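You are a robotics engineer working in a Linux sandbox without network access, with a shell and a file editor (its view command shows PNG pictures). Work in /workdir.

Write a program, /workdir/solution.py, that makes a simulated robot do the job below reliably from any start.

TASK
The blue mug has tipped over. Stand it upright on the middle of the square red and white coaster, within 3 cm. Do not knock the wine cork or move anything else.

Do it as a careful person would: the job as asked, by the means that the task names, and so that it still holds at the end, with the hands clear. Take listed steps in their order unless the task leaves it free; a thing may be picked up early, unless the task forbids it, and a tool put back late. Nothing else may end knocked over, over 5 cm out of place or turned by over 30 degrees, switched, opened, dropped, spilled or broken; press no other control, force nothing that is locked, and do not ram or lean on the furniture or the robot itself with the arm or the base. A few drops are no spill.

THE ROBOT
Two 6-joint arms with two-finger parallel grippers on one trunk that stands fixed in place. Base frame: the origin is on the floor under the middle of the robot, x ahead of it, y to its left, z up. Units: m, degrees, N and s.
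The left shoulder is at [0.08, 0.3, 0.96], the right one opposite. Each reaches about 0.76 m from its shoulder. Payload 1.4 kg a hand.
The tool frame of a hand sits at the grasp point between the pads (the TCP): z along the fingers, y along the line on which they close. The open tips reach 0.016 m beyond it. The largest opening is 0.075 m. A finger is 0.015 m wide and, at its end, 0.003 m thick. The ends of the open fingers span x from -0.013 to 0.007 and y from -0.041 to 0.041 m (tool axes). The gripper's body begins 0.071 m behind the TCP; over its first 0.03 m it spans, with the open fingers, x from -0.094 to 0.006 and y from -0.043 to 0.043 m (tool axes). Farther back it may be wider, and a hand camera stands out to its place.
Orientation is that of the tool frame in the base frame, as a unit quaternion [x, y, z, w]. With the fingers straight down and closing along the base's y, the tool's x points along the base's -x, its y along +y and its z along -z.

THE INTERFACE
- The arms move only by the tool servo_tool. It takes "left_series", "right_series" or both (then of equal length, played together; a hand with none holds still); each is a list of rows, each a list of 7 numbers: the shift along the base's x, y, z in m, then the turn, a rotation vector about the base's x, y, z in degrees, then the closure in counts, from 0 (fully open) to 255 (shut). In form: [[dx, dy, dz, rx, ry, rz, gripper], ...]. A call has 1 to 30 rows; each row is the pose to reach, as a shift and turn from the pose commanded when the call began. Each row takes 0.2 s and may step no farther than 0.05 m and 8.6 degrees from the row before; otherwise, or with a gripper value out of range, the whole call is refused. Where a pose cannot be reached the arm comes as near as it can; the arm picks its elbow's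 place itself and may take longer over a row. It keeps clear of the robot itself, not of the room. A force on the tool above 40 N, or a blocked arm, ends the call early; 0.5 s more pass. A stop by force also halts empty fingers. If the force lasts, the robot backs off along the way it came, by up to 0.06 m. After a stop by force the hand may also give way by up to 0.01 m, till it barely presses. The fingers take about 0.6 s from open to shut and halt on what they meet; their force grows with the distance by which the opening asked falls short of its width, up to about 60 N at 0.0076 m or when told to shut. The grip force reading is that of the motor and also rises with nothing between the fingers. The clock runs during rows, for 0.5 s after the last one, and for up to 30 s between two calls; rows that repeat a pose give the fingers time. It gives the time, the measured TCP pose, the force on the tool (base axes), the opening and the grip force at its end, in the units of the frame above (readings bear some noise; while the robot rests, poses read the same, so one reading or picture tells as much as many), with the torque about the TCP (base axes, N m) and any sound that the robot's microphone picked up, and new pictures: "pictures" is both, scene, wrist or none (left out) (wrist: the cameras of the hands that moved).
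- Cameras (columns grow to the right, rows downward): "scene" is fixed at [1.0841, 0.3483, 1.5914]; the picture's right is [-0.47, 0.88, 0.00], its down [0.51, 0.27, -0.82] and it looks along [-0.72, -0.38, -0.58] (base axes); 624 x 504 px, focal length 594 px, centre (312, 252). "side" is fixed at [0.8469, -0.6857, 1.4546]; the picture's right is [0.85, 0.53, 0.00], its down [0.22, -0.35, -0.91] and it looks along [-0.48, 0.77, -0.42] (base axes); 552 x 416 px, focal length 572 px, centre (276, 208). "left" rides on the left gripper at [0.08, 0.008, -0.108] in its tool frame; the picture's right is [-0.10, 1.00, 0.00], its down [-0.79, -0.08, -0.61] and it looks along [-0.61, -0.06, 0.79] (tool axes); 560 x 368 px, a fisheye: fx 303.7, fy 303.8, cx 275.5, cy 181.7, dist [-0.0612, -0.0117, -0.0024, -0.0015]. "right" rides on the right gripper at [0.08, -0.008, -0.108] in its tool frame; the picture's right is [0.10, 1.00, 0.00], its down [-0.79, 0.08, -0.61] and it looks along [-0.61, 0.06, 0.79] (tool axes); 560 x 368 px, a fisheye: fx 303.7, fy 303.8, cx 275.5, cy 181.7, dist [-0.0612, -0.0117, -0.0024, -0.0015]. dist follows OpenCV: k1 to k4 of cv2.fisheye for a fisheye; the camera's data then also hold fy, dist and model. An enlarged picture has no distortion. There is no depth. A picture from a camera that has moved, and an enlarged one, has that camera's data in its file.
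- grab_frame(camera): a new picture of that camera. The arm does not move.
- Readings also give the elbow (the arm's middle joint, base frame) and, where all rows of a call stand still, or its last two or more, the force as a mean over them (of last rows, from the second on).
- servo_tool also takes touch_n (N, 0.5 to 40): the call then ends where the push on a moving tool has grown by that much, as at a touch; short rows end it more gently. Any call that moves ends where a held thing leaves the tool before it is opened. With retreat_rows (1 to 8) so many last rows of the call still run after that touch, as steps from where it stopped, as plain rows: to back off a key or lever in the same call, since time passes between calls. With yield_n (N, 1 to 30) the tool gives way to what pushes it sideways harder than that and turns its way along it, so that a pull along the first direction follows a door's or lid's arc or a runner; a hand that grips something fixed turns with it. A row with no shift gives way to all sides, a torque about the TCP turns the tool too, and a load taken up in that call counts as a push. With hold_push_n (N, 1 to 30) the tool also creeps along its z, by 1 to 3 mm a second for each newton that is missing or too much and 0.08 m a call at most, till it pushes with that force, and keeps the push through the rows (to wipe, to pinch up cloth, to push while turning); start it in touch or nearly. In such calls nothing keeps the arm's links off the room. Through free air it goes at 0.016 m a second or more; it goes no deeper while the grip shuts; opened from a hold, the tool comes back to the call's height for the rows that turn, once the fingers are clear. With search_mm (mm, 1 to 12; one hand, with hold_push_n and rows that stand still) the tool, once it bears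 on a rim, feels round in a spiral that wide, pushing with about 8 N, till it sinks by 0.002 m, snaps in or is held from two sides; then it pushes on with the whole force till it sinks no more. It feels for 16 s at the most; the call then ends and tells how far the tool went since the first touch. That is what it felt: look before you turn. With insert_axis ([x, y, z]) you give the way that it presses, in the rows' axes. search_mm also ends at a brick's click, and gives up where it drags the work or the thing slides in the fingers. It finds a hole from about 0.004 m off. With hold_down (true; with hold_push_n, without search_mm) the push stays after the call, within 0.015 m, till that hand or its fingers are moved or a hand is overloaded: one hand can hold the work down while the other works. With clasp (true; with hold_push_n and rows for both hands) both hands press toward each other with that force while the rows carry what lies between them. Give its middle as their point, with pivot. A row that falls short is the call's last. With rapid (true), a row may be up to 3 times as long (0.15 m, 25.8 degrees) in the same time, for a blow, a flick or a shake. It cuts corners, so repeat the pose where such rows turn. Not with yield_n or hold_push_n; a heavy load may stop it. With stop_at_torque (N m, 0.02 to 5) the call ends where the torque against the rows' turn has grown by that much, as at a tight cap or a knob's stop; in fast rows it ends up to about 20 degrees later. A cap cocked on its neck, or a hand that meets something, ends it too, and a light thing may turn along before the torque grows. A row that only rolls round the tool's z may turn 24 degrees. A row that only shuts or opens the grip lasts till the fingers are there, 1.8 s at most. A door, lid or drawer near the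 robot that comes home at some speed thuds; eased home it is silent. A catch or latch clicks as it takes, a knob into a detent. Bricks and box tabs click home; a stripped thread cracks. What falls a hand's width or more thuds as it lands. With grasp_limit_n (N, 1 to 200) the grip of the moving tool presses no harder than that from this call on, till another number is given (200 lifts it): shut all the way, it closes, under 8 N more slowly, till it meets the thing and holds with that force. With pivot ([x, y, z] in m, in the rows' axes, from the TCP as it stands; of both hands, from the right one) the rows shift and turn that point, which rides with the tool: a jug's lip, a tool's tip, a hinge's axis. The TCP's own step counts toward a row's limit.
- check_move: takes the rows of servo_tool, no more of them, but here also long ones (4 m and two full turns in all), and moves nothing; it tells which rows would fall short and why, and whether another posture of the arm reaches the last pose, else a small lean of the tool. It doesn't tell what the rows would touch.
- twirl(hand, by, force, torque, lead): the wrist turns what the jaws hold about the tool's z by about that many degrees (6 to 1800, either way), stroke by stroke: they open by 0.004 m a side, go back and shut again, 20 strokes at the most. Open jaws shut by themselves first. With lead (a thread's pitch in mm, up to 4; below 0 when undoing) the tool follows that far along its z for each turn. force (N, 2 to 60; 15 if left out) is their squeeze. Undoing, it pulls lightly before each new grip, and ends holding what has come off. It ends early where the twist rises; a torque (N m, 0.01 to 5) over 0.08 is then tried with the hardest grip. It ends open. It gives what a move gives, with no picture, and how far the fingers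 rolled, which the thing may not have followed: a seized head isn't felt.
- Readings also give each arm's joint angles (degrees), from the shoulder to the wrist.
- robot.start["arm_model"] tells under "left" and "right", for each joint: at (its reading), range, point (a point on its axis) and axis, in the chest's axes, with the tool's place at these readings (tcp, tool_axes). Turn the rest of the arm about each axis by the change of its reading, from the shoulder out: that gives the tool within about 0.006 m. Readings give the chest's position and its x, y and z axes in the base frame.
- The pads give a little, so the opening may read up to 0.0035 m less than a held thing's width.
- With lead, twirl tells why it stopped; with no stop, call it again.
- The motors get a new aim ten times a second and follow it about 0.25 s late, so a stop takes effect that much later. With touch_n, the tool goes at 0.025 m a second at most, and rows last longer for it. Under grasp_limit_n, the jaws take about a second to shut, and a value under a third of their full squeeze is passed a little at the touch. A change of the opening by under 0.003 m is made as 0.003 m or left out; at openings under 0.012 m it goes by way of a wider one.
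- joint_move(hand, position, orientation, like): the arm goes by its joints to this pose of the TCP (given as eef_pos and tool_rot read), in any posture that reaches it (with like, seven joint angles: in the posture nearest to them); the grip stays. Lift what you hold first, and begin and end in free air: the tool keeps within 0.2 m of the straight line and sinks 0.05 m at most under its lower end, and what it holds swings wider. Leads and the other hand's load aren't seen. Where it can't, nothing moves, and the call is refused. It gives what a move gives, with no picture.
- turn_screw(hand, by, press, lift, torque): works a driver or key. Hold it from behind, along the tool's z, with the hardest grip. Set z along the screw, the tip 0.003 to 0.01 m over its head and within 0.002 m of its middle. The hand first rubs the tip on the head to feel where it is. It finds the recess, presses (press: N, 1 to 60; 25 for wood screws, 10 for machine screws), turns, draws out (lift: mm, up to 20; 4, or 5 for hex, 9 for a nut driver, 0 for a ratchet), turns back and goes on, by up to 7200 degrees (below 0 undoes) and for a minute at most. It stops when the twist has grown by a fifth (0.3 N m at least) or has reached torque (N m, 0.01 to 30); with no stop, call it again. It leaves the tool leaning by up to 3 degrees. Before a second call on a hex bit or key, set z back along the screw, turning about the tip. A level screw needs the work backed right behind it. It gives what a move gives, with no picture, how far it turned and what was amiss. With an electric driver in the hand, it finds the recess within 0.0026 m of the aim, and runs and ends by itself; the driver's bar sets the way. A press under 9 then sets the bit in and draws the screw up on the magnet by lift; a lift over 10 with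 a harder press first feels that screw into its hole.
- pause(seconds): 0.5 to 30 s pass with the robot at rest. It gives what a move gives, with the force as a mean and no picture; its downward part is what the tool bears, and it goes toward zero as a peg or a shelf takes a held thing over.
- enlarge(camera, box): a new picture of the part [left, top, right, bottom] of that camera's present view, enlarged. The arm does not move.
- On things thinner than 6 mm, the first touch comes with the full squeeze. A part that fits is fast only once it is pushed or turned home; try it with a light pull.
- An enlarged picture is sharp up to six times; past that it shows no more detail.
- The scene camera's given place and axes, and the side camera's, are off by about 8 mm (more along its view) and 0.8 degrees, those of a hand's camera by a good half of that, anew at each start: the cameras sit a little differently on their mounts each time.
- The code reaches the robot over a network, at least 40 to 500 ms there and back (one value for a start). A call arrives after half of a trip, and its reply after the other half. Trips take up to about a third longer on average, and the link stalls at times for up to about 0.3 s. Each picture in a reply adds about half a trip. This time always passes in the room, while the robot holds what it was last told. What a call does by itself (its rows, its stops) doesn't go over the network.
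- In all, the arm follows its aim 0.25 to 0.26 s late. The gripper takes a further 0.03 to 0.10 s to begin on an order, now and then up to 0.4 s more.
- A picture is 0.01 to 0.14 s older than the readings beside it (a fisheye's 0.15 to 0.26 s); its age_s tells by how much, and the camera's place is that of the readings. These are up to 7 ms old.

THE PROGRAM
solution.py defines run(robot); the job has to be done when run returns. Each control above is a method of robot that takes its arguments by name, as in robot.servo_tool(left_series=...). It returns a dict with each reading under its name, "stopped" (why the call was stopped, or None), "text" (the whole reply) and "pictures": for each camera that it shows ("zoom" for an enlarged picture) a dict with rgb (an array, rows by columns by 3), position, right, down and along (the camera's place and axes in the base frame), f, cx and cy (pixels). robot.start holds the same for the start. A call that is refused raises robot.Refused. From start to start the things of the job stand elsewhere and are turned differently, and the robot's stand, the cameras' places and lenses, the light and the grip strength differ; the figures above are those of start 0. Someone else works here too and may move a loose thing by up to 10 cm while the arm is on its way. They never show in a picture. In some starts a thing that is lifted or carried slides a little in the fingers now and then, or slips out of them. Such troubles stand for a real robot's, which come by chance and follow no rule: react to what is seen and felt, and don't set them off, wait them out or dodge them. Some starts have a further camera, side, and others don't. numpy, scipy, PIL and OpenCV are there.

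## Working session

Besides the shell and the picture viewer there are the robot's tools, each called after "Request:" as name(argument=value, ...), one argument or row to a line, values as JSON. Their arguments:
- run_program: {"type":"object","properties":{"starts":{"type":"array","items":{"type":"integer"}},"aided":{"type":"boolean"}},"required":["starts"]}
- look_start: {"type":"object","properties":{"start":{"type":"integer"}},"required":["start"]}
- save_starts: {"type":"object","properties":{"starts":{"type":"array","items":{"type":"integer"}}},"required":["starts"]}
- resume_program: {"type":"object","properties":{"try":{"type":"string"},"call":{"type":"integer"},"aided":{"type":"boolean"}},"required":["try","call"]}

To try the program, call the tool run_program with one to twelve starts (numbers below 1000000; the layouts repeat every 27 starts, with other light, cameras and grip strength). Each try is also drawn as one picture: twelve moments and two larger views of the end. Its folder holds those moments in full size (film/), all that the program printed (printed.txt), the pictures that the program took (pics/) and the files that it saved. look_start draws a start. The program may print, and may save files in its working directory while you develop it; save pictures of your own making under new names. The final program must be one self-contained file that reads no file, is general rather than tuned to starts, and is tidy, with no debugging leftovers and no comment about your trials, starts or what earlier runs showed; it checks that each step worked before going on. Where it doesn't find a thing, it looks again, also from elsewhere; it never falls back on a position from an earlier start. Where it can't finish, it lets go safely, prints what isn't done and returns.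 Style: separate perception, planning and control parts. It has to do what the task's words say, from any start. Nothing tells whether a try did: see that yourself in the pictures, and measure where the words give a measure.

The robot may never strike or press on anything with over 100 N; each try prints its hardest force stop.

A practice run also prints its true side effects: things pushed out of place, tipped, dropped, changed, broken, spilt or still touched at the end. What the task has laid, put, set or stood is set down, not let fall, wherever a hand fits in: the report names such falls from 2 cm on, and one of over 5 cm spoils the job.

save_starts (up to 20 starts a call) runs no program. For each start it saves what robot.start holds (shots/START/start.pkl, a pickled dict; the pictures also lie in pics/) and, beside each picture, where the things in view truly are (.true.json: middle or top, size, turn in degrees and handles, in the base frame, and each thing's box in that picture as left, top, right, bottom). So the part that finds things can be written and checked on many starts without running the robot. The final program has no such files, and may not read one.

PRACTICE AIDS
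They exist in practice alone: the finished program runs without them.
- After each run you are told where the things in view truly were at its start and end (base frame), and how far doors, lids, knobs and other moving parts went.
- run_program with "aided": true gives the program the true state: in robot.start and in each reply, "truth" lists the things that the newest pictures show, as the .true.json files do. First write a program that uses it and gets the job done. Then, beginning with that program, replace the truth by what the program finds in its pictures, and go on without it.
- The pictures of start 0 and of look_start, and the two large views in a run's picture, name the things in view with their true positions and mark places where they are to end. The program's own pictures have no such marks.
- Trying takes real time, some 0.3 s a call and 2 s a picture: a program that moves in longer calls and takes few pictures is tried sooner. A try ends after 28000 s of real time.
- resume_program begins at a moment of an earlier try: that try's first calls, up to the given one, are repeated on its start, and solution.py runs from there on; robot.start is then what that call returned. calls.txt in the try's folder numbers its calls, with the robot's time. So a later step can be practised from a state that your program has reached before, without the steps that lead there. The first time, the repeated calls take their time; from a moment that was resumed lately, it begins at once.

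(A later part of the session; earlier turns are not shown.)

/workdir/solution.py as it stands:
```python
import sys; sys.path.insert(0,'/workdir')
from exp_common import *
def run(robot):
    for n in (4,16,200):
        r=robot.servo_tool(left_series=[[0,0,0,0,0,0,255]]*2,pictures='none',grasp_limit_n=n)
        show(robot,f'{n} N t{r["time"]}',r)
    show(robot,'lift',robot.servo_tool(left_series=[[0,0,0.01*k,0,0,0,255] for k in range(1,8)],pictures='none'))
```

```bash
cd /workdir && ls && wc -l parts/* && cat build.py && cat edit.py
```

```text
__pycache__
build.py
built.py
cl.py
crops.py
dev.py
edit.py
exp_common.py
feas.py
grid.py
kin.py
kin0.py
mk_surveys.py
montage.py
old
parts
parts_v1
pics
reg.py
runs
sheet.py
shots
solution.py
solution_v1_44tries.py
spy.py
start0
t_bare.py
t_bare2.py
t_bot.py
t_col.py
t_cork2.py
t_cork3.py
t_cork4.py
t_cork5.py
t_foot.py
t_front.py
t_mock.py
t_mouth.py
t_moved.py
t_mug.py
t_plan.py
t_posts.py
t_prop.py
t_refresh.py
t_reg.py
t_shape.py
t_things.py
t_track.py
t_upright.py
tr.sh
trace_run.py
v
vd.py
vlog.py
xl.py
   24 parts/0_head.py
  212 parts/1_geometry.py
  476 parts/2_perception.py
  225 parts/3_planning.py
  107 parts/4_control.py
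  209 parts/5_task.py
 1253 total
import glob,sys
src="\n\n".join(open(f).read().rstrip("\n")+"\n" for f in sorted(glob.glob('/workdir/parts/*.py')))
open('/workdir/built.py','w').write(src)
open('/workdir/solution.py','w').write(src if sys.argv[1]=='final' else f"import sys; sys.path.insert(0,'/workdir')\nimport trace_run\n# {hash(src)}\ndef run(robot): trace_run.run(robot,{sys.argv[2] if len(sys.argv)>2 else ''})\n")
def sub(path,old,new):
    s=open(path).read();assert s.count(old)==1,(path,old,s.count(old));open(path,'w').write(s.replace(old,new))
def cut(path,a,b,new):
    s=open(path).read();i=s.index(a);j=s.index(b,i) if b else len(s);open(path,'w').write(s[:i]+new+s[j:])
G,P,L,C,J=('parts/'+n+'.py' for n in('1_geometry','2_perception','3_planning','4_control','5_task'))
```

```bash
cd /workdir && cat parts/0_*.py parts/1_*.py
```

```text
"""Stand the tipped blue mug upright on the middle of the red and white coaster.

The mug is wider than the jaws, so a hand pinches its wall at the rim, turns it
upright low over the counter and sets it down. The other hand's camera and the
fixed cameras watch. Units are metres and radians, in the base frame.
"""
from contextlib import suppress
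from copy import copy
from dataclasses import dataclass
from itertools import combinations

import cv2
import numpy as np
from scipy.optimize import least_squares
from scipy.spatial.transform import Rotation

COUNTER = 0.90
MUG_RADIUS, MUG_HEIGHT = 0.039, 0.095
COASTER_SIDE, COASTER_THICKNESS = 0.094, 0.002
CORK_RADIUS, CORK_HEIGHT = 0.011, 0.038
BOTTLE_RADIUS, BOTTLE_SHOULDER, BOTTLE_NECK, BOTTLE_HEIGHT = 0.038, 0.22, 0.016, 0.30
MAX_OPENING, FINGERTIP = 0.075, 0.016
HANDS = ("left", "right")
UP = np.array([0.0, 0.0, 1.0])
# ======================================================================
# Geometry
# ======================================================================

def unit(v):
    v = np.asarray(v, float)
    return v / np.linalg.norm(v, axis=-1, keepdims=True)


def turn(axis, angle):
    """Rotation matrices about the x (0), y (1) or z (2) axis."""
    angle = np.asarray(angle, float)
    i, j = (axis + 1) % 3, (axis + 2) % 3
    R = np.zeros(angle.shape + (3, 3))
    R[..., axis, axis] = 1
    R[..., i, i] = R[..., j, j] = np.cos(angle)
    R[..., j, i] = np.sin(angle)
    R[..., i, j] = -np.sin(angle)
    return R


def from_rotvec(v):
    return Rotation.from_rotvec(v).as_matrix()


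def to_rotvec(R):
    return Rotation.from_matrix(R).as_rotvec()


def best_turn(vectors, targets):
    """The rotation that takes vectors nearest to their targets."""
    U, _, V = np.linalg.svd(targets.T @ vectors)
    return U @ np.diag([1, 1, np.linalg.det(U @ V)]) @ V


def frame(z, x):
    """The rotation with this z axis whose x axis lies nearest to x."""
    z = unit(z)
    x = unit(np.asarray(x, float) - z * np.dot(x, z))
    return np.column_stack([x, np.cross(z, x), z])


def pose(R, p):
    R, p = np.asarray(R, float), np.asarray(p, float)
    T = np.zeros(np.broadcast_shapes(R.shape[:-2], p.shape[:-1]) + (4, 4))
    T[..., :3, :3], T[..., :3, 3], T[..., 3, 3] = R, p, 1
    return T


def shifted(T, offset):
    return pose(T[..., :3, :3], T[..., :3, 3] + offset)


def apply(T, points):
    return points @ np.swapaxes(T[..., :3, :3], -1, -2) + T[..., None, :3, 3]


def nudged(T, change):
    """A pose shifted by change[:3] and turned about its own origin by change[3:]."""
    return pose(from_rotvec(change[3:]) @ T[:3, :3], T[:3, 3] + change[:3])


def change_between(A, B):
    """The nudge that takes pose A to pose B."""
    return np.r_[B[:3, 3] - A[:3, 3], to_rotvec(B[:3, :3] @ A[:3, :3].T)]


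def between(A, B, shares):
    """Poses at these shares of the straight way from A to B."""
    shares = np.asarray(shares, float)[:, None]
    R = from_rotvec(shares * to_rotvec(B[:3, :3] @ A[:3, :3].T)) @ A[:3, :3]
    return pose(R, A[:3, 3] + shares * (B[:3, 3] - A[:3, 3]))


def gap(A, B):
    """Distance and angle between two poses."""
    return np.linalg.norm(change_between(A, B).reshape(2, 3), axis=1)


def radial(angle):
    return turn(2, angle)[..., 0]


def circle(radius, z, count):
    return radius * radial(np.linspace(0, 2 * np.pi, count, endpoint=False)) + z * UP


# The mug's frame: origin in the middle of its foot, z toward the mouth, x toward the handle.
MUG_TAPER, FOOT_RADIUS, FOOT_ROUNDING = 0.016, 0.033, 0.0045
HANDLE_DROOP = np.radians(26)
HANDLE_HALF_WIDTHS = np.array([0.0036, 0.006, 0.0036])
HANDLE_LINE = np.array([[0.040, 0, 0.079], [0.049, 0, 0.083], [0.060, 0, 0.079], [0.069, 0, 0.069],
                        [0.072, 0, 0.056], [0.069, 0, 0.042], [0.062, 0, 0.028], [0.052, 0, 0.019],
                        [0.040, 0, 0.014]])
MUG_BALLS = np.vstack(
    [np.column_stack([circle(radius - 0.002, z, 16), np.full(16, 0.002)])
     for radius, z in ((0.036, 0.002), (0.038, 0.047), (MUG_RADIUS, 0.093))]
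    + [np.column_stack([HANDLE_LINE[1:-1], np.full(7, 0.005)])])


def mug_middle(mug):
    return mug[..., :3, 3] + mug[..., :3, 2] * MUG_HEIGHT / 2


def mug_tilt(mug):
    return np.arccos(np.clip(mug[2, 2], -1, 1))


def mug_height(mug):
    """Height of the mug's lowest point over the counter."""
    return (apply(mug, MUG_BALLS[:, :3])[..., 2] - MUG_BALLS[:, 3]).min(-1) - COUNTER


def at_height(mug, height):
    return shifted(mug, np.asarray(height - mug_height(mug))[..., None] * UP)


def hand_balls(opening):
    """The hand with its camera as balls (x, y, z, radius) in the tool frame."""
    half = opening / 2
    finger = [(0.0, 0.012, 0.004), (-0.002, -0.008, 0.007), (-0.018, -0.008, 0.007),
              (-0.004, -0.03, 0.009), (-0.034, -0.03, 0.009),
              (-0.005, -0.056, 0.011), (-0.045, -0.056, 0.011), (-0.083, -0.056, 0.011)]
    balls = [(x, side * (half + r), z, r) for x, z, r in finger for side in (-1, 1)]
    balls += [(x, y, -0.076, 0.012) for x in (-0.082, -0.044, -0.006) for y in (-0.032, 0, 0.032)]
    balls += [(-0.044, 0, z, 0.032) for z in (-0.1, -0.13, -0.16, -0.185)]
    balls += [(-0.08, 0, -0.1, 0.018), (0.095, 0, -0.125, 0.018),
              (0.06, 0, -0.125, 0.008), (0.02, 0, -0.125, 0.008)]
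    return np.array(balls)


class Kinematics:
    """One arm: base yaw, shoulder, elbow, wrist pitch, wrist yaw and roll.

    The joint values count from the posture with the upper arm vertical and the
    rest of the arm pointing ahead.
    """
    JOINTS = [0, 1, 3, 4, 5, 6]
    ZERO = np.array([0.0, 0, 90, 0, 90, 0])
    AXES = np.eye(3)[[2, 1, 1, 1, 2, 0]]

    def __init__(self, start, hand):
        model = start["arm_model"][hand]
        T, points, axes = pose(np.eye(3), start["chest position"]), [], []
        for joint, zero in zip(self.JOINTS, self.ZERO):
            point, axis = np.array(model["point"][joint]), unit(model["axis"][joint])
            points.append(apply(T, point[None])[0])
            axes.append(T[:3, :3] @ axis)
            R = from_rotvec(axis * np.radians(zero - model["at"][joint]))
            T = T @ pose(R, point - R @ point)
        tool = T @ pose(np.array(model["tool_axes"]).T, model["tcp"])
        wrist = np.array([points[4][0], points[0][1], points[3][2]])
        self.signs = np.sign(np.sum(np.array(axes) * self.AXES, axis=1))
        self.base = np.array([points[0][0], points[0][1], points[1][2]])
        self.shoulder_offset = points[1][0] - points[0][0]
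        self.upper_arm = points[2][2] - points[1][2]
        self.forearm = (points[3] - points[2]) * [1, 0, 1]
        self.link = wrist[0] - points[3][0]
        self.tool_axes = np.round(tool[:3, :3])
        self.wrist_in_tool = self.tool_axes.T @ (wrist - tool[:3, 3])
        ends = np.radians(np.array(model["range"])[self.JOINTS].T - self.ZERO) * self.signs
        self.low, self.high = ends.min(0), ends.max(0)

    def chain(self, q):
        """The tool's pose, the joints' places and the wrist link's rotation."""
        q = np.asarray(q, float)
        yaw = turn(2, q[..., 0])
        upper = yaw @ turn(1, q[..., 1])
        fore = upper @ turn(1, q[..., 2])
        link = fore @ turn(1, q[..., 3])
        R = link @ turn(2, q[..., 4]) @ turn(0, q[..., 5]) @ self.tool_axes
        shoulder = self.base + yaw[..., 0] * self.shoulder_offset
        elbow = shoulder + upper[..., 2] * self.upper_arm
        knuckle = elbow + fore @ self.forearm
        wrist = knuckle + link[..., 0] * self.link
        return pose(R, wrist - R @ self.wrist_in_tool), (shoulder, elbow, knuckle, wrist), link

    def forward(self, q):
        return self.chain(q)[0]

    def inverse(self, T):
        """Joint values for tool poses, and how much reach is left over."""
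        R = T[..., :3, :3]
        wrist = T[..., :3, 3] + R @ self.wrist_in_tool - self.base
        base_yaw = np.arctan2(wrist[..., 1], wrist[..., 0])
        local = turn(2, -base_yaw) @ R
        yaw = np.arcsin(np.clip(local[..., 1, 2], -1, 1))
        pitch = np.arctan2(-local[..., 2, 2], local[..., 0, 2])
        out = np.hypot(wrist[..., 0], wrist[..., 1]) - self.shoulder_offset - self.link * np.cos(pitch)
        rise = wrist[..., 2] + self.link * np.sin(pitch)
        a, b, span = self.upper_arm, np.linalg.norm(self.forearm), np.hypot(out, rise)
        c = np.clip(span, 0.05, a + b)
        shoulder = np.arctan2(out, rise) - np.arccos(np.clip((a * a + c * c - b * b) / (2 * a * c), -1, 1))
        elbow = (np.arcsin(np.clip((a * a + b * b - c * c) / (2 * a * b), -1, 1))
                 + np.arctan2(self.forearm[2], self.forearm[0]))
        rest = np.swapaxes(turn(1, pitch) @ turn(2, yaw), -1, -2) @ local @ self.tool_axes.T
        roll = np.arctan2(rest[..., 2, 1], rest[..., 1, 1])
        return np.stack([base_yaw, shoulder, elbow, pitch - shoulder - elbow, yaw, roll], -1), a + b - span

    def margin(self, q):
        return np.minimum(q - self.low, self.high - q).min(-1)

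    def balls(self, q, opening):
        """The whole arm as balls: their middles and their radii."""
        tool, (shoulder, elbow, knuckle, wrist), link = self.chain(q)
        hand = hand_balls(opening)
        links = [wrist + link[..., 2] * 0.055, (wrist + knuckle) / 2 + link[..., 2] * 0.03]
        links += [knuckle + (elbow - knuckle) * s for s in np.linspace(0, 1, 6)]
        links += [elbow + (shoulder - elbow) * s for s in (0.2, 0.4, 0.6)]
        radii = [0.04, 0.04, 0.045, 0.035, 0.035, 0.04, 0.045, 0.055, 0.045, 0.04, 0.04]
        return (np.concatenate([apply(tool, hand[:, :3]), np.stack(links, -2)], -2),
                np.concatenate([hand[:, 3], radii]))
```

```bash
cd /workdir && cat parts/2_*.py
```

```text
# ======================================================================
# Perception
# ======================================================================

GRANITE = np.array([1.0, 0.8, 0.6])
BLUE = 0.13
MAP_CORNER, MAP_SIZE, MAP_STEP = np.array([0.28, -0.40]), np.array([0.64, 1.06]), 0.004

# How far a pose may be off before it is fitted: three shifts and three turns.
AT_REST = np.array([0.02, 0.02, 0.002, 0.03, 0.03, 0.3])
KNOWN = np.repeat([0.001, 0.01], 3)
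IN_HAND = np.repeat([0.012, 0.1], 3)
HAND_READING = np.repeat([0.008, 0.035], 3)


def counter_grid(step=MAP_STEP, z=COUNTER):
    """Points on the part of the counter that the arms work on."""
    xy = MAP_CORNER + np.moveaxis(np.indices(np.round(MAP_SIZE / step).astype(int)), 0, -1) * step
    return np.dstack([xy, np.full(xy.shape[:2], z)])


def ramp(value, low, high):
    return np.clip((np.nan_to_num(value, nan=low) - low) / (high - low), 0, 1)


def blueness(red, green, blue):
    return (blue - np.maximum(red, green)) / (blue + 0.15)


def yellowness(red, green, blue):
    """Below zero for the granite's browns and greys, above for cork and green glass."""
    return np.log(green / red) - 0.55 * np.log(blue / green)


class View:
    """A white-balanced picture with the pose of its camera (x right, y down, z along).

    It takes over the balance and the pose correction of the view that it is like.
    """
    WIDEST = np.radians(66)

    def __init__(self, picture, like=None):
        rgb = picture["rgb"].astype(np.float32) + 2
        self.focal = np.array([picture["f"], picture.get("fy", picture["f"])])
        self.centre = np.array([picture["cx"], picture["cy"]]) - 0.5
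        self.dist = picture["dist"] if picture.get("model") == "fisheye" else None
        self.read = pose(frame(picture["along"], picture["right"]), picture["position"])
        self.pose = self.read if like is None else like.pose @ np.linalg.inv(like.read) @ self.read
        self.gain = self.white_balance(rgb) if like is None else like.gain
        self.rgb = rgb * self.gain
        self.blueness = blueness(*cv2.split(self.rgb))

    def white_balance(self, rgb):
        """The gains that give the granite its usual colour."""
        colours = self.sample(rgb, counter_grid()[40:110, 50:220]).reshape(-1, 3)
        brown = colours[(colours[:, 0] > 1.08 * colours[:, 1]) & (colours[:, 1] > 1.12 * colours[:, 2])]
        return np.float32(GRANITE / np.median(brown, axis=0) if len(brown) > 200 else np.full(3, 1 / 120))

    @property
    def eye(self):
        return self.pose[:3, 3]

    def bend(self, angle):
        return angle * np.polyval([*self.dist[::-1], 1], angle * angle)

    def project(self, points):
        """Pixels of points; far outside the picture for those behind the camera."""
        local = (points - self.eye) @ self.pose[:3, :3]
        off_axis = np.hypot(local[..., 0], local[..., 1]) + 1e-9
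        angle = np.arctan2(off_axis, local[..., 2])
        out = np.tan(angle) if self.dist is None else self.bend(angle)
        pixels = self.centre + self.focal * local[..., :2] * (out / off_axis)[..., None]
        return np.where((angle < self.WIDEST)[..., None], pixels, -1e4)

    def rays(self, pixels):
        flat = (pixels - self.centre) / self.focal
        out = np.linalg.norm(flat, axis=-1, keepdims=True) + 1e-9
        angles = np.linspace(0, self.WIDEST, 200)
        angle = np.arctan(out) if self.dist is None else np.interp(out, self.bend(angles), angles)
        return np.concatenate([flat / out * np.sin(angle), np.cos(angle)], -1) @ self.pose[:3, :3].T

    def on_level(self, pixels, z):
        """Where the rays of pixels meet a level plane."""
        rays = self.rays(pixels)
        return self.eye + rays * ((z - self.eye[2]) / np.minimum(rays[..., 2], -1e-3))[..., None]

    def sample(self, layer, points):
        """A layer's values at points; NaN outside the picture."""
        pixels = self.project(points).astype(np.float32).reshape(-1, 2)
        rows = np.resize(pixels, (len(pixels) // 1000 + 1, 1000, 2))
        values = cv2.remap(layer, rows, None, cv2.INTER_LINEAR, borderValue=[np.nan] * 3)
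        channels = layer.shape[2:]
        return values.reshape(-1, *channels)[:len(pixels)].reshape(points.shape[:-1] + channels)


# ---- Bringing the views into one frame by the counter's speckle ----

def speckle(view):
    """The counter's pattern as seen from straight above."""
    light = np.log(view.sample(view.rgb.sum(2), counter_grid(MAP_STEP / 2) - [MAP_STEP / 4, MAP_STEP / 4, 0]))
    light = cv2.resize(light, None, fx=0.5, fy=0.5, interpolation=cv2.INTER_AREA)
    detail = np.nan_to_num(cv2.GaussianBlur(light, (0, 0), 0.7) - cv2.GaussianBlur(light, (0, 0), 2.5))
    return detail / np.sqrt(cv2.GaussianBlur(detail ** 2, (0, 0), 4.0) + 0.03 ** 2)


def match_speckle(view, other, reach):
    """Pairs of pixels at which two views show the same spot of the counter."""
    half, reach, grid = 8, int(reach / MAP_STEP), counter_grid()
    A, B = speckle(view), np.pad(speckle(other), reach)
    here, there = [], []
    for i in range(half, A.shape[0] - half, half):
        for j in range(half, A.shape[1] - half, half):
            patch = A[i - half:i + half + 1, j - half:j + half + 1]
            if patch.std() > 0.6:
                area = B[i - half:i + half + 2 * reach + 1, j - half:j + half + 2 * reach + 1]
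                scores = cv2.matchTemplate(area, patch, cv2.TM_CCORR) / np.sum(patch ** 2)
                _, best, _, (dj, di) = cv2.minMaxLoc(scores)
                if best > 0.5 and 0 < min(di, dj) and max(di, dj) < 2 * reach:
                    peak = np.maximum(scores[di - 1:di + 2, dj - 1:dj + 2] - best / 2, 0)
                    fraction = np.array([peak.sum(1), peak.sum(0)]) @ [-1, 0, 1] / peak.sum()
                    shift = np.array([di, dj]) - reach + fraction
                    here.append(grid[i, j])
                    there.append(grid[i, j] + np.append(shift, 0) * MAP_STEP)
    return view.project(np.reshape(here, (-1, 3))), other.project(np.reshape(there, (-1, 3)))


def swing_into_place(view, others):
    """Turn a view about its camera so that most of the speckle agrees with the other views."""
    pairs = [(other, *match_speckle(view, other, 0.10)) for other in others]
    rays = np.vstack([view.rays(here) for _, here, _ in pairs])
    aims = np.vstack([unit(other.on_level(there, COUNTER) - view.eye) for other, _, there in pairs])
    agreed, rng = np.zeros(len(rays), bool), np.random.default_rng(0)
    for _ in range(300 if len(rays) >= 10 else 0):
        pick = rng.choice(len(rays), 3, replace=False)
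        swing = best_turn(rays[pick], aims[pick])
        close = np.linalg.norm(rays @ swing.T - aims, axis=1) < 0.02
        if np.trace(swing) > 1 + 2 * np.cos(np.radians(14)) and close.sum() > agreed.sum():
            agreed = close
    if agreed.sum() >= 10:
        view.pose = pose(best_turn(rays[agreed], aims[agreed]) @ view.pose[:3, :3], view.eye)


def adjust(views, reach):
    """Move the views, within their doubt, until they agree; gives each one's count of matches."""
    pairs = [(a, b, *match_speckle(a, b, reach)) for a, b in combinations(views, 2)]
    doubt = np.concatenate([np.repeat([0.008, 0.012 if view.dist is None else 0.05], 3) for view in views])

    def misses(changes):
        for view, change in zip(views, changes.reshape(-1, 6)):
            view.pose = nudged(view.read, change)
        return [np.clip(b.project(a.on_level(here, COUNTER)) - there, -50, 50) for a, b, here, there in pairs]

    def errors(changes):
        miss = np.vstack(misses(changes))
        return np.r_[(miss / np.sqrt(1 + np.sum(miss ** 2, 1, keepdims=True) / 4)).ravel(), changes / doubt]

    start = np.concatenate([change_between(view.read, view.pose) for view in views])
    left_over = misses(least_squares(errors, start, x_scale=doubt, max_nfev=30).x)
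    return [sum(np.sum(np.linalg.norm(miss, axis=1) < 1.5)
                for miss, pair in zip(left_over, pairs) if view in pair[:2]) for view in views]


def register(views):
    """Correct the poses of views by name; gives those that could be brought to agree."""
    every = list(views.values())
    for i in range(1, len(every)):
        swing_into_place(every[i], every[:i])
    for reach in (0.04, 0.02, 0.012):
        matches = adjust(every, reach)
    return {name: view for (name, view), count in zip(views.items(), matches) if count >= 25}


def bare_counter(views):
    """For each map point, the share of a mug's footprint where two views see the counter itself."""
    agreement = [cv2.GaussianBlur(a * b, (0, 0), 3.5) for a, b in combinations(map(speckle, views), 2)]
    return cv2.blur(np.float32(np.max(agreement, axis=0) > 0.4), (25, 25))


# ---- The mug ----

def beside_body(points, eyes):
    """Whether points of the mug's frame are seen clear of its body."""
    sight = unit((eyes - points) * [1, 1, 0])
    return np.abs(np.cross(sight, points)[..., 2]) > MUG_RADIUS + 0.004


def mug_outline(eye):
    """Points on the border of the blue, and the ways out of it, for an eye in the mug's frame."""
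    bearing = np.arctan2(eye[1], eye[0])
    half = np.arccos(min(MUG_RADIUS / np.hypot(eye[0], eye[1]), 1.0))
    heights = np.tile(np.linspace(0.012, 0.088, 14), 2)[:, None]
    flank = radial(bearing + half * np.repeat([-1, 1], 14))
    arc = radial(bearing + half * np.linspace(-0.9, 0.9, 18))

    wall = flank * (MUG_RADIUS - MUG_TAPER * (MUG_HEIGHT - heights)) + heights * UP
    rim = arc * (MUG_RADIUS - 0.0007) + (MUG_HEIGHT - 0.0008) * UP
    rim_out = unit(np.cross(np.cross(arc, UP), eye - rim))

    foot = arc * FOOT_RADIUS + FOOT_ROUNDING * UP
    foot_out = unit(np.cross(np.cross(UP, arc), eye - foot))
    bulge = np.hypot(foot_out[:, 2], np.maximum(np.sum(foot_out * arc, 1), 0))
    foot = foot + foot_out * FOOT_ROUNDING * bulge[:, None]

    loop = HANDLE_LINE[1:-1]
    loop_out = unit(np.cross(HANDLE_LINE[2:] - HANDLE_LINE[:-2], eye - loop))
    loop, loop_out = np.vstack([loop, loop]), np.vstack([loop_out, -loop_out])
    loop = loop + loop_out * np.linalg.norm(loop_out * HANDLE_HALF_WIDTHS, axis=1, keepdims=True)
    clear = beside_body(loop, eye)
    return np.vstack([wall, rim, foot, loop[clear]]), np.vstack([flank, rim_out, foot_out, loop_out[clear]])


def measure_outline(view, mug, reach):
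    """Outline points, their ways out, how far out the blue truly ends, and the noise of that."""
    points, outs = mug_outline(apply(np.linalg.inv(mug), view.eye[None])[0])
    points, outs = apply(mug, points), outs @ mug[:3, :3].T
    pixel = np.linalg.norm(points.mean(0) - view.eye) / view.focal[0]
    steps = np.linspace(-1, 1, 61) * (reach + 2 * pixel)
    blue = view.sample(view.blueness, points[:, None] + steps[:, None] * outs[:, None]) - BLUE
    inner, outer = blue[:, :-1], blue[:, 1:]
    ends = np.where((inner > 0) & (outer <= 0),
                    steps[:-1] + (steps[1] - steps[0]) * inner / np.maximum(inner - outer, 1e-6), np.inf)
    ends = ends[np.arange(len(ends)), np.abs(ends).argmin(1)]
    seen = np.isfinite(ends)
    return points[seen], outs[seen], ends[seen], np.hypot(0.6 * pixel, 0.0006)


def fit_mug(guess, doubt, views, own=None):
    """The mug's pose that fits its outlines best. The working hand's own view is moved to fit too."""
    middle, weights = pose(guess[:3, :3], mug_middle(guess)), 1 / np.r_[doubt, HAND_READING] ** 2
    to_foot = pose(np.eye(3), -UP * MUG_HEIGHT / 2)
    camera = own.pose if own else None
    change = np.zeros(12)
    for reach in (0.024, 0.018, 0.012, 0.008, 0.005, 0.004, 0.003, 0.003):
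        normal, pull = np.diag(weights), -weights * change
        now = nudged(middle, change[:6])
        for view in views + [own] if own else views:
            points, outs, ends, noise = measure_outline(view, now @ to_foot, reach)
            by_mug, by_camera = (np.hstack([outs, np.cross(points - origin, outs)])
                                 for origin in (now[:3, 3], view.eye))
            J = np.hstack([by_mug, -by_camera * (view is own)])
            trust = 0.25 / noise ** 2 / (1 + (ends / (0.4 * reach + noise)) ** 2) ** 2
            normal, pull = normal + (J.T * trust) @ J, pull + (J.T * trust) @ ends
        change += np.linalg.solve(normal, pull)
        if own:
            own.pose = nudged(camera, change[6:])
    return nudged(middle, change[:6]) @ to_foot


def mug_evidence(view, mugs):
    """How much of each supposed mug a view bears out, and how much of it lies in the picture.

    Both count in side views of the mug. The wall and the handle must be blue,
    the mouth pale and the foot neither.
    """
    wall = np.vstack([circle(MUG_RADIUS - 0.001, z, 16) for z in np.linspace(0.009, 0.086, 5)])
    disc = np.vstack([circle(0.026, 0, 8), circle(0.01, 0, 2)])
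    body, loop = np.vstack([wall, disc + UP * MUG_HEIGHT, disc]), HANDLE_LINE[1:-1]
    faces = np.vstack([unit(wall * [1, 1, 0]) * np.pi / len(wall), [UP * 0.04] * 10, [-UP * 0.04] * 10])
    paleness = np.repeat([0, 1, -0.5, 0], [len(wall), 10, 10, len(loop)])
    eyes = apply(np.linalg.inv(mugs), view.eye[None])
    share = np.hstack([np.maximum(np.sum(unit(eyes - body) * faces, -1), 0), 0.025 * beside_body(loop, eyes)])
    red, green, blue = np.moveaxis(view.sample(view.rgb, apply(mugs, np.vstack([body, loop]))), -1, 0)
    is_blue = np.tanh((blueness(red, green, blue) - BLUE) / 0.08)
    is_pale = np.tanh((blue / red - 0.66) / 0.08)
    fits = np.where(paleness == 0, is_blue, np.where(is_blue > 0, -1, paleness * is_pale))
    return np.nansum(share * fits, 1), np.sum(share * np.isfinite(red), 1)


def support(views, mugs):
    """The evidence of all views; one in which the mug is hidden counts as none."""
    return sum(np.maximum(mug_evidence(view, np.asarray(mugs))[0], 0) for view in views)


def shows_mug(view, mug):
    evidence, in_picture = np.ravel(mug_evidence(view, mug[None]))
    return in_picture > 0.12 and evidence > 0.55 * in_picture


def resting_mugs():
    """The ways in which the mug can rest, with its middle over the origin."""
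    lying = [turn(0, MUG_TAPER - np.pi / 2) @ turn(2, roll) for roll in (HANDLE_DROOP, np.pi - HANDLE_DROOP)]
    R = np.concatenate([turn(2, np.radians(np.arange(0, 360, step))) @ rest
                        for rest, step in zip(lying + [np.eye(3), turn(0, np.pi)], (15, 15, 30, 30))])
    return at_height(pose(R, -R[:, :, 2] * MUG_HEIGHT / 2), 0.0)


def blue_spots(views):
    """Places on the counter where some view shows a patch of the mug's blue."""
    spots = []
    for view in views:
        _, _, stats, middles = cv2.connectedComponentsWithStats(np.uint8(view.blueness > 1.6 * BLUE))
        for pixels, spot in zip(stats[1:, cv2.CC_STAT_AREA], view.on_level(middles[1:], COUNTER + 0.045)):
            area = pixels * (np.linalg.norm(spot - view.eye) / view.focal[0]) ** 2
            on_map = np.all(np.abs(spot[:2] - MAP_CORNER - MAP_SIZE / 2) < MAP_SIZE / 2)
            if 0.0008 < area < 0.02 and on_map and all(np.linalg.norm(spot - s) > 0.025 for s in spots):
                spots.append(spot)
    return [spot * [1, 1, 0] for spot in spots]


def find_mug(views):
    """The resting mug's pose, or None."""
    offsets = np.vstack([circle(0, 0, 1), circle(0.012, 0, 6), circle(0.024, 0, 12)])
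    resting, fitted = resting_mugs(), []
    for spot in blue_spots(views):
        mugs = shifted(resting[:, None], spot + offsets)
        scores = support(views, mugs.reshape(-1, 4, 4)).reshape(mugs.shape[:2])
        for i in np.argsort(-scores.max(1))[:5]:
            fitted.append(fit_mug(mugs[i, scores[i].argmax()], AT_REST, views))
    scores = support(views, fitted) if fitted else [0]
    return fitted[np.argmax(scores)] if max(scores) > 0.5 else None


def find_held_mug(guess, views, own):
    """The held mug's pose, also if it has slid down the fingers, and the hand's view moved to fit."""
    fits = []
    for slide in (0.0, 0.018):
        moved = copy(own)
        mug = fit_mug(shifted(guess, -slide * guess[:3, 2]), IN_HAND, views, moved)
        fits.append((support(views + [moved], [mug])[0] - 3 * slide, mug, moved))
    return max(fits, key=lambda fit: fit[0])[1:]


# ---- The coaster and what stands in the way ----

def find_coaster(views):
    """The coaster's middle, by its red ring on white as seen from above, or None."""
    step = 0.002
    grid = counter_grid(step, COUNTER + COASTER_THICKNESS)
    reds = whites = 0
    for view in views:
        red, green, blue = np.moveaxis(view.sample(view.rgb, grid), -1, 0)
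        reds = reds + ramp((red + blue / 2 - 1.5 * green) / (red + 0.3), 0.08, 0.3)
        whites = whites + ramp(np.minimum(green, blue / 0.85), 0.9, 1.4)
    offsets = np.moveaxis(np.mgrid[-36:37, -36:37], 0, -1) * step
    scores = 0
    for yaw in np.radians(np.arange(0, 90, 5)):
        local = np.abs(offsets @ turn(2, yaw)[:2, :2])
        from_edge = local.max(-1) - COASTER_SIDE / 2
        from_ring = np.abs(np.linalg.norm(np.maximum(local - 0.029, 0), axis=-1) - 0.0095)
        ring, beside = from_ring < 0.0025, (from_ring > 0.004) & (from_ring < 0.008)
        card, outside = beside & (from_edge < 0), (from_edge > 0.002) & (from_edge < 0.008)
        red, white = (np.maximum(cv2.filter2D(layer, -1, np.float32(a / a.sum() - b / b.sum())), 0)
                      for layer, a, b in ((reds, ring, beside), (whites, card, outside)))
        scores = np.maximum(scores, np.sqrt(red * white))
    best = np.unravel_index(scores.argmax(), scores.shape)
    return grid[best][:2] if scores[best] > 0.5 else None


def find_uprights(views, colour, radius, levels, top, least):
    """The likeliest places at which a round thing of this colour stands out; each view scores up to 1."""
    grid, scores = counter_grid(), 0
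    across, beyond = (radius - 0.006) * np.linspace(-1, 1, 5), radius + 0.008
    for view in views:
        layer = cv2.GaussianBlur(colour(*cv2.split(view.rgb)), (0, 0), 0.7)
        away = unit((grid - view.eye) * [1, 1, 0])
        aside = np.cross(away, UP)
        body, *around = (
            np.nan_to_num(view.sample(layer, np.array(
                [grid + aside * side + away * depth + UP * z for side in sides for z in heights]))).mean(0)
            for sides, heights, depth in ((across, levels, 0), ([-beyond], levels, 0), ([beyond], levels, 0),
                                          (across, [-0.004], -beyond), (across, [top + 0.004], beyond)))
        scores = scores + np.maximum(body - np.max(around, axis=0), 0)
    window = np.ones((2 * int(2 * beyond / MAP_STEP) + 1,) * 2)
    peaks = (scores >= cv2.dilate(scores, window)) & (scores > max(0.75 * scores.max(), least))
    return grid[peaks][:, :2]


def find_corks(views):
    """The cork, and whatever looks as much like it, as posts (x, y, radius, top)."""
    def cream(red, green, blue):
        return ramp(-np.abs(yellowness(red, green, blue) - 0.08), -0.11, -0.04) * ramp(green, 0.4, 0.65)

    places = find_uprights(views, cream, CORK_RADIUS, (0.008, 0.019, 0.03), CORK_HEIGHT, 1.2)
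    return [(x, y, CORK_RADIUS, COUNTER + CORK_HEIGHT) for x, y in places]


def find_bottles(views):
    """The wine bottle as posts (x, y, radius, top)."""
    def olive(red, green, blue):
        return ramp(yellowness(red, green, blue), -0.02, 0.06) * ramp(-green, -1.1, -0.8)

    places = find_uprights(views, olive, BOTTLE_RADIUS, np.linspace(0.015, 0.19, 6), BOTTLE_HEIGHT, 0.95)
    return [(x, y, radius, COUNTER + top) for x, y in places
            for radius, top in ((BOTTLE_RADIUS, BOTTLE_SHOULDER), (BOTTLE_NECK, BOTTLE_HEIGHT))]


@dataclass
class Layout:
    """What has been seen on the counter."""
    mug: np.ndarray
    coaster: np.ndarray
    corks: list
    bottles: list
    bare: np.ndarray

    @property
    def posts(self):
        return self.corks + self.bottles

    @property
    def front(self):
        """The x of the counter's front edge."""
        profile = np.percentile(self.bare, 85, axis=1)
        return MAP_CORNER[0] + MAP_STEP * np.argmax(profile > 0.6)

    def bareness(self, points):
        cells = ((points[..., :2] - MAP_CORNER) / MAP_STEP).astype(int)
        cells = np.clip(cells, 0, np.array(self.bare.shape) - 1)
        return self.bare[cells[..., 0], cells[..., 1]]

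    def refresh_mug(self, views):
        """Take note of a resting mug that is no longer where it was; True if so."""
        seen = find_mug(views)
        if seen is None or np.subtract(*support(views, [seen, self.mug])) < 0.15:
            return False
        shift = np.linalg.norm(mug_middle(seen) - mug_middle(self.mug))
        moved = shift > 0.008 or seen[:3, 2] @ self.mug[:3, 2] < 0.98
        if moved:
            self.mug = seen
        return moved

    def refresh_coaster(self, views):
        """Take note of a moved coaster; True if it has moved."""
        seen = find_coaster(views)
        moved = seen is not None and np.linalg.norm(seen - self.coaster) > 0.008
        if moved:
            self.coaster = seen
        return moved

    def refresh_corks(self, views):
        """Take note of corks in new places; gives them."""
        news = [seen for seen in find_corks(views)
                if all(np.linalg.norm(np.subtract(seen, known)) > 0.025 for known in self.corks)]
        self.corks += news
        return news


class Eyes:
    """The robot's cameras, with the corrections that the latest survey gave them."""

    def __init__(self, robot):
        self.robot = robot
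        self.fixed = [name for name in robot.start["pictures"] if name not in HANDS]
        self.known, self.steady = {}, []

    def first_glance(self):
        """Roughly where the start's pictures show the mug and the coaster."""
        views = [View(self.robot.start["pictures"][name]) for name in self.fixed]
        mug = find_mug(views)
        places = [None if mug is None else mug_middle(mug)[:2], find_coaster(views)]
        return [place for place in places if place is not None]

    def picture(self, camera):
        return self.robot.grab_frame(camera=camera)["pictures"][camera]

    def survey(self):
        """The layout as all cameras show it, or None if the mug or the coaster isn't seen."""
        self.known = {name: View(self.picture(name)) for name in (*self.fixed, *HANDS)}
        self.steady = register(self.known)
        views = list(self.steady.values())
        if len(views) < 2:
            return None
        mug, coaster = find_mug(views), find_coaster(views)
        if mug is None or coaster is None:
            return None
        return Layout(mug, coaster, find_corks(views), find_bottles(views), bare_counter(views))

    def watch(self, working):
        """New views of the cameras that have kept still since the survey."""
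        return [View(self.picture(name), self.known[name]) for name in self.steady if name != working]

    def own_view(self, arm):
        """A new view of the working hand's camera, placed where the hand is thought to be."""
        view = View(self.picture(arm.hand), self.known[arm.hand])
        view.pose = arm.tool @ np.linalg.inv(arm.reading) @ view.read
        return view
```

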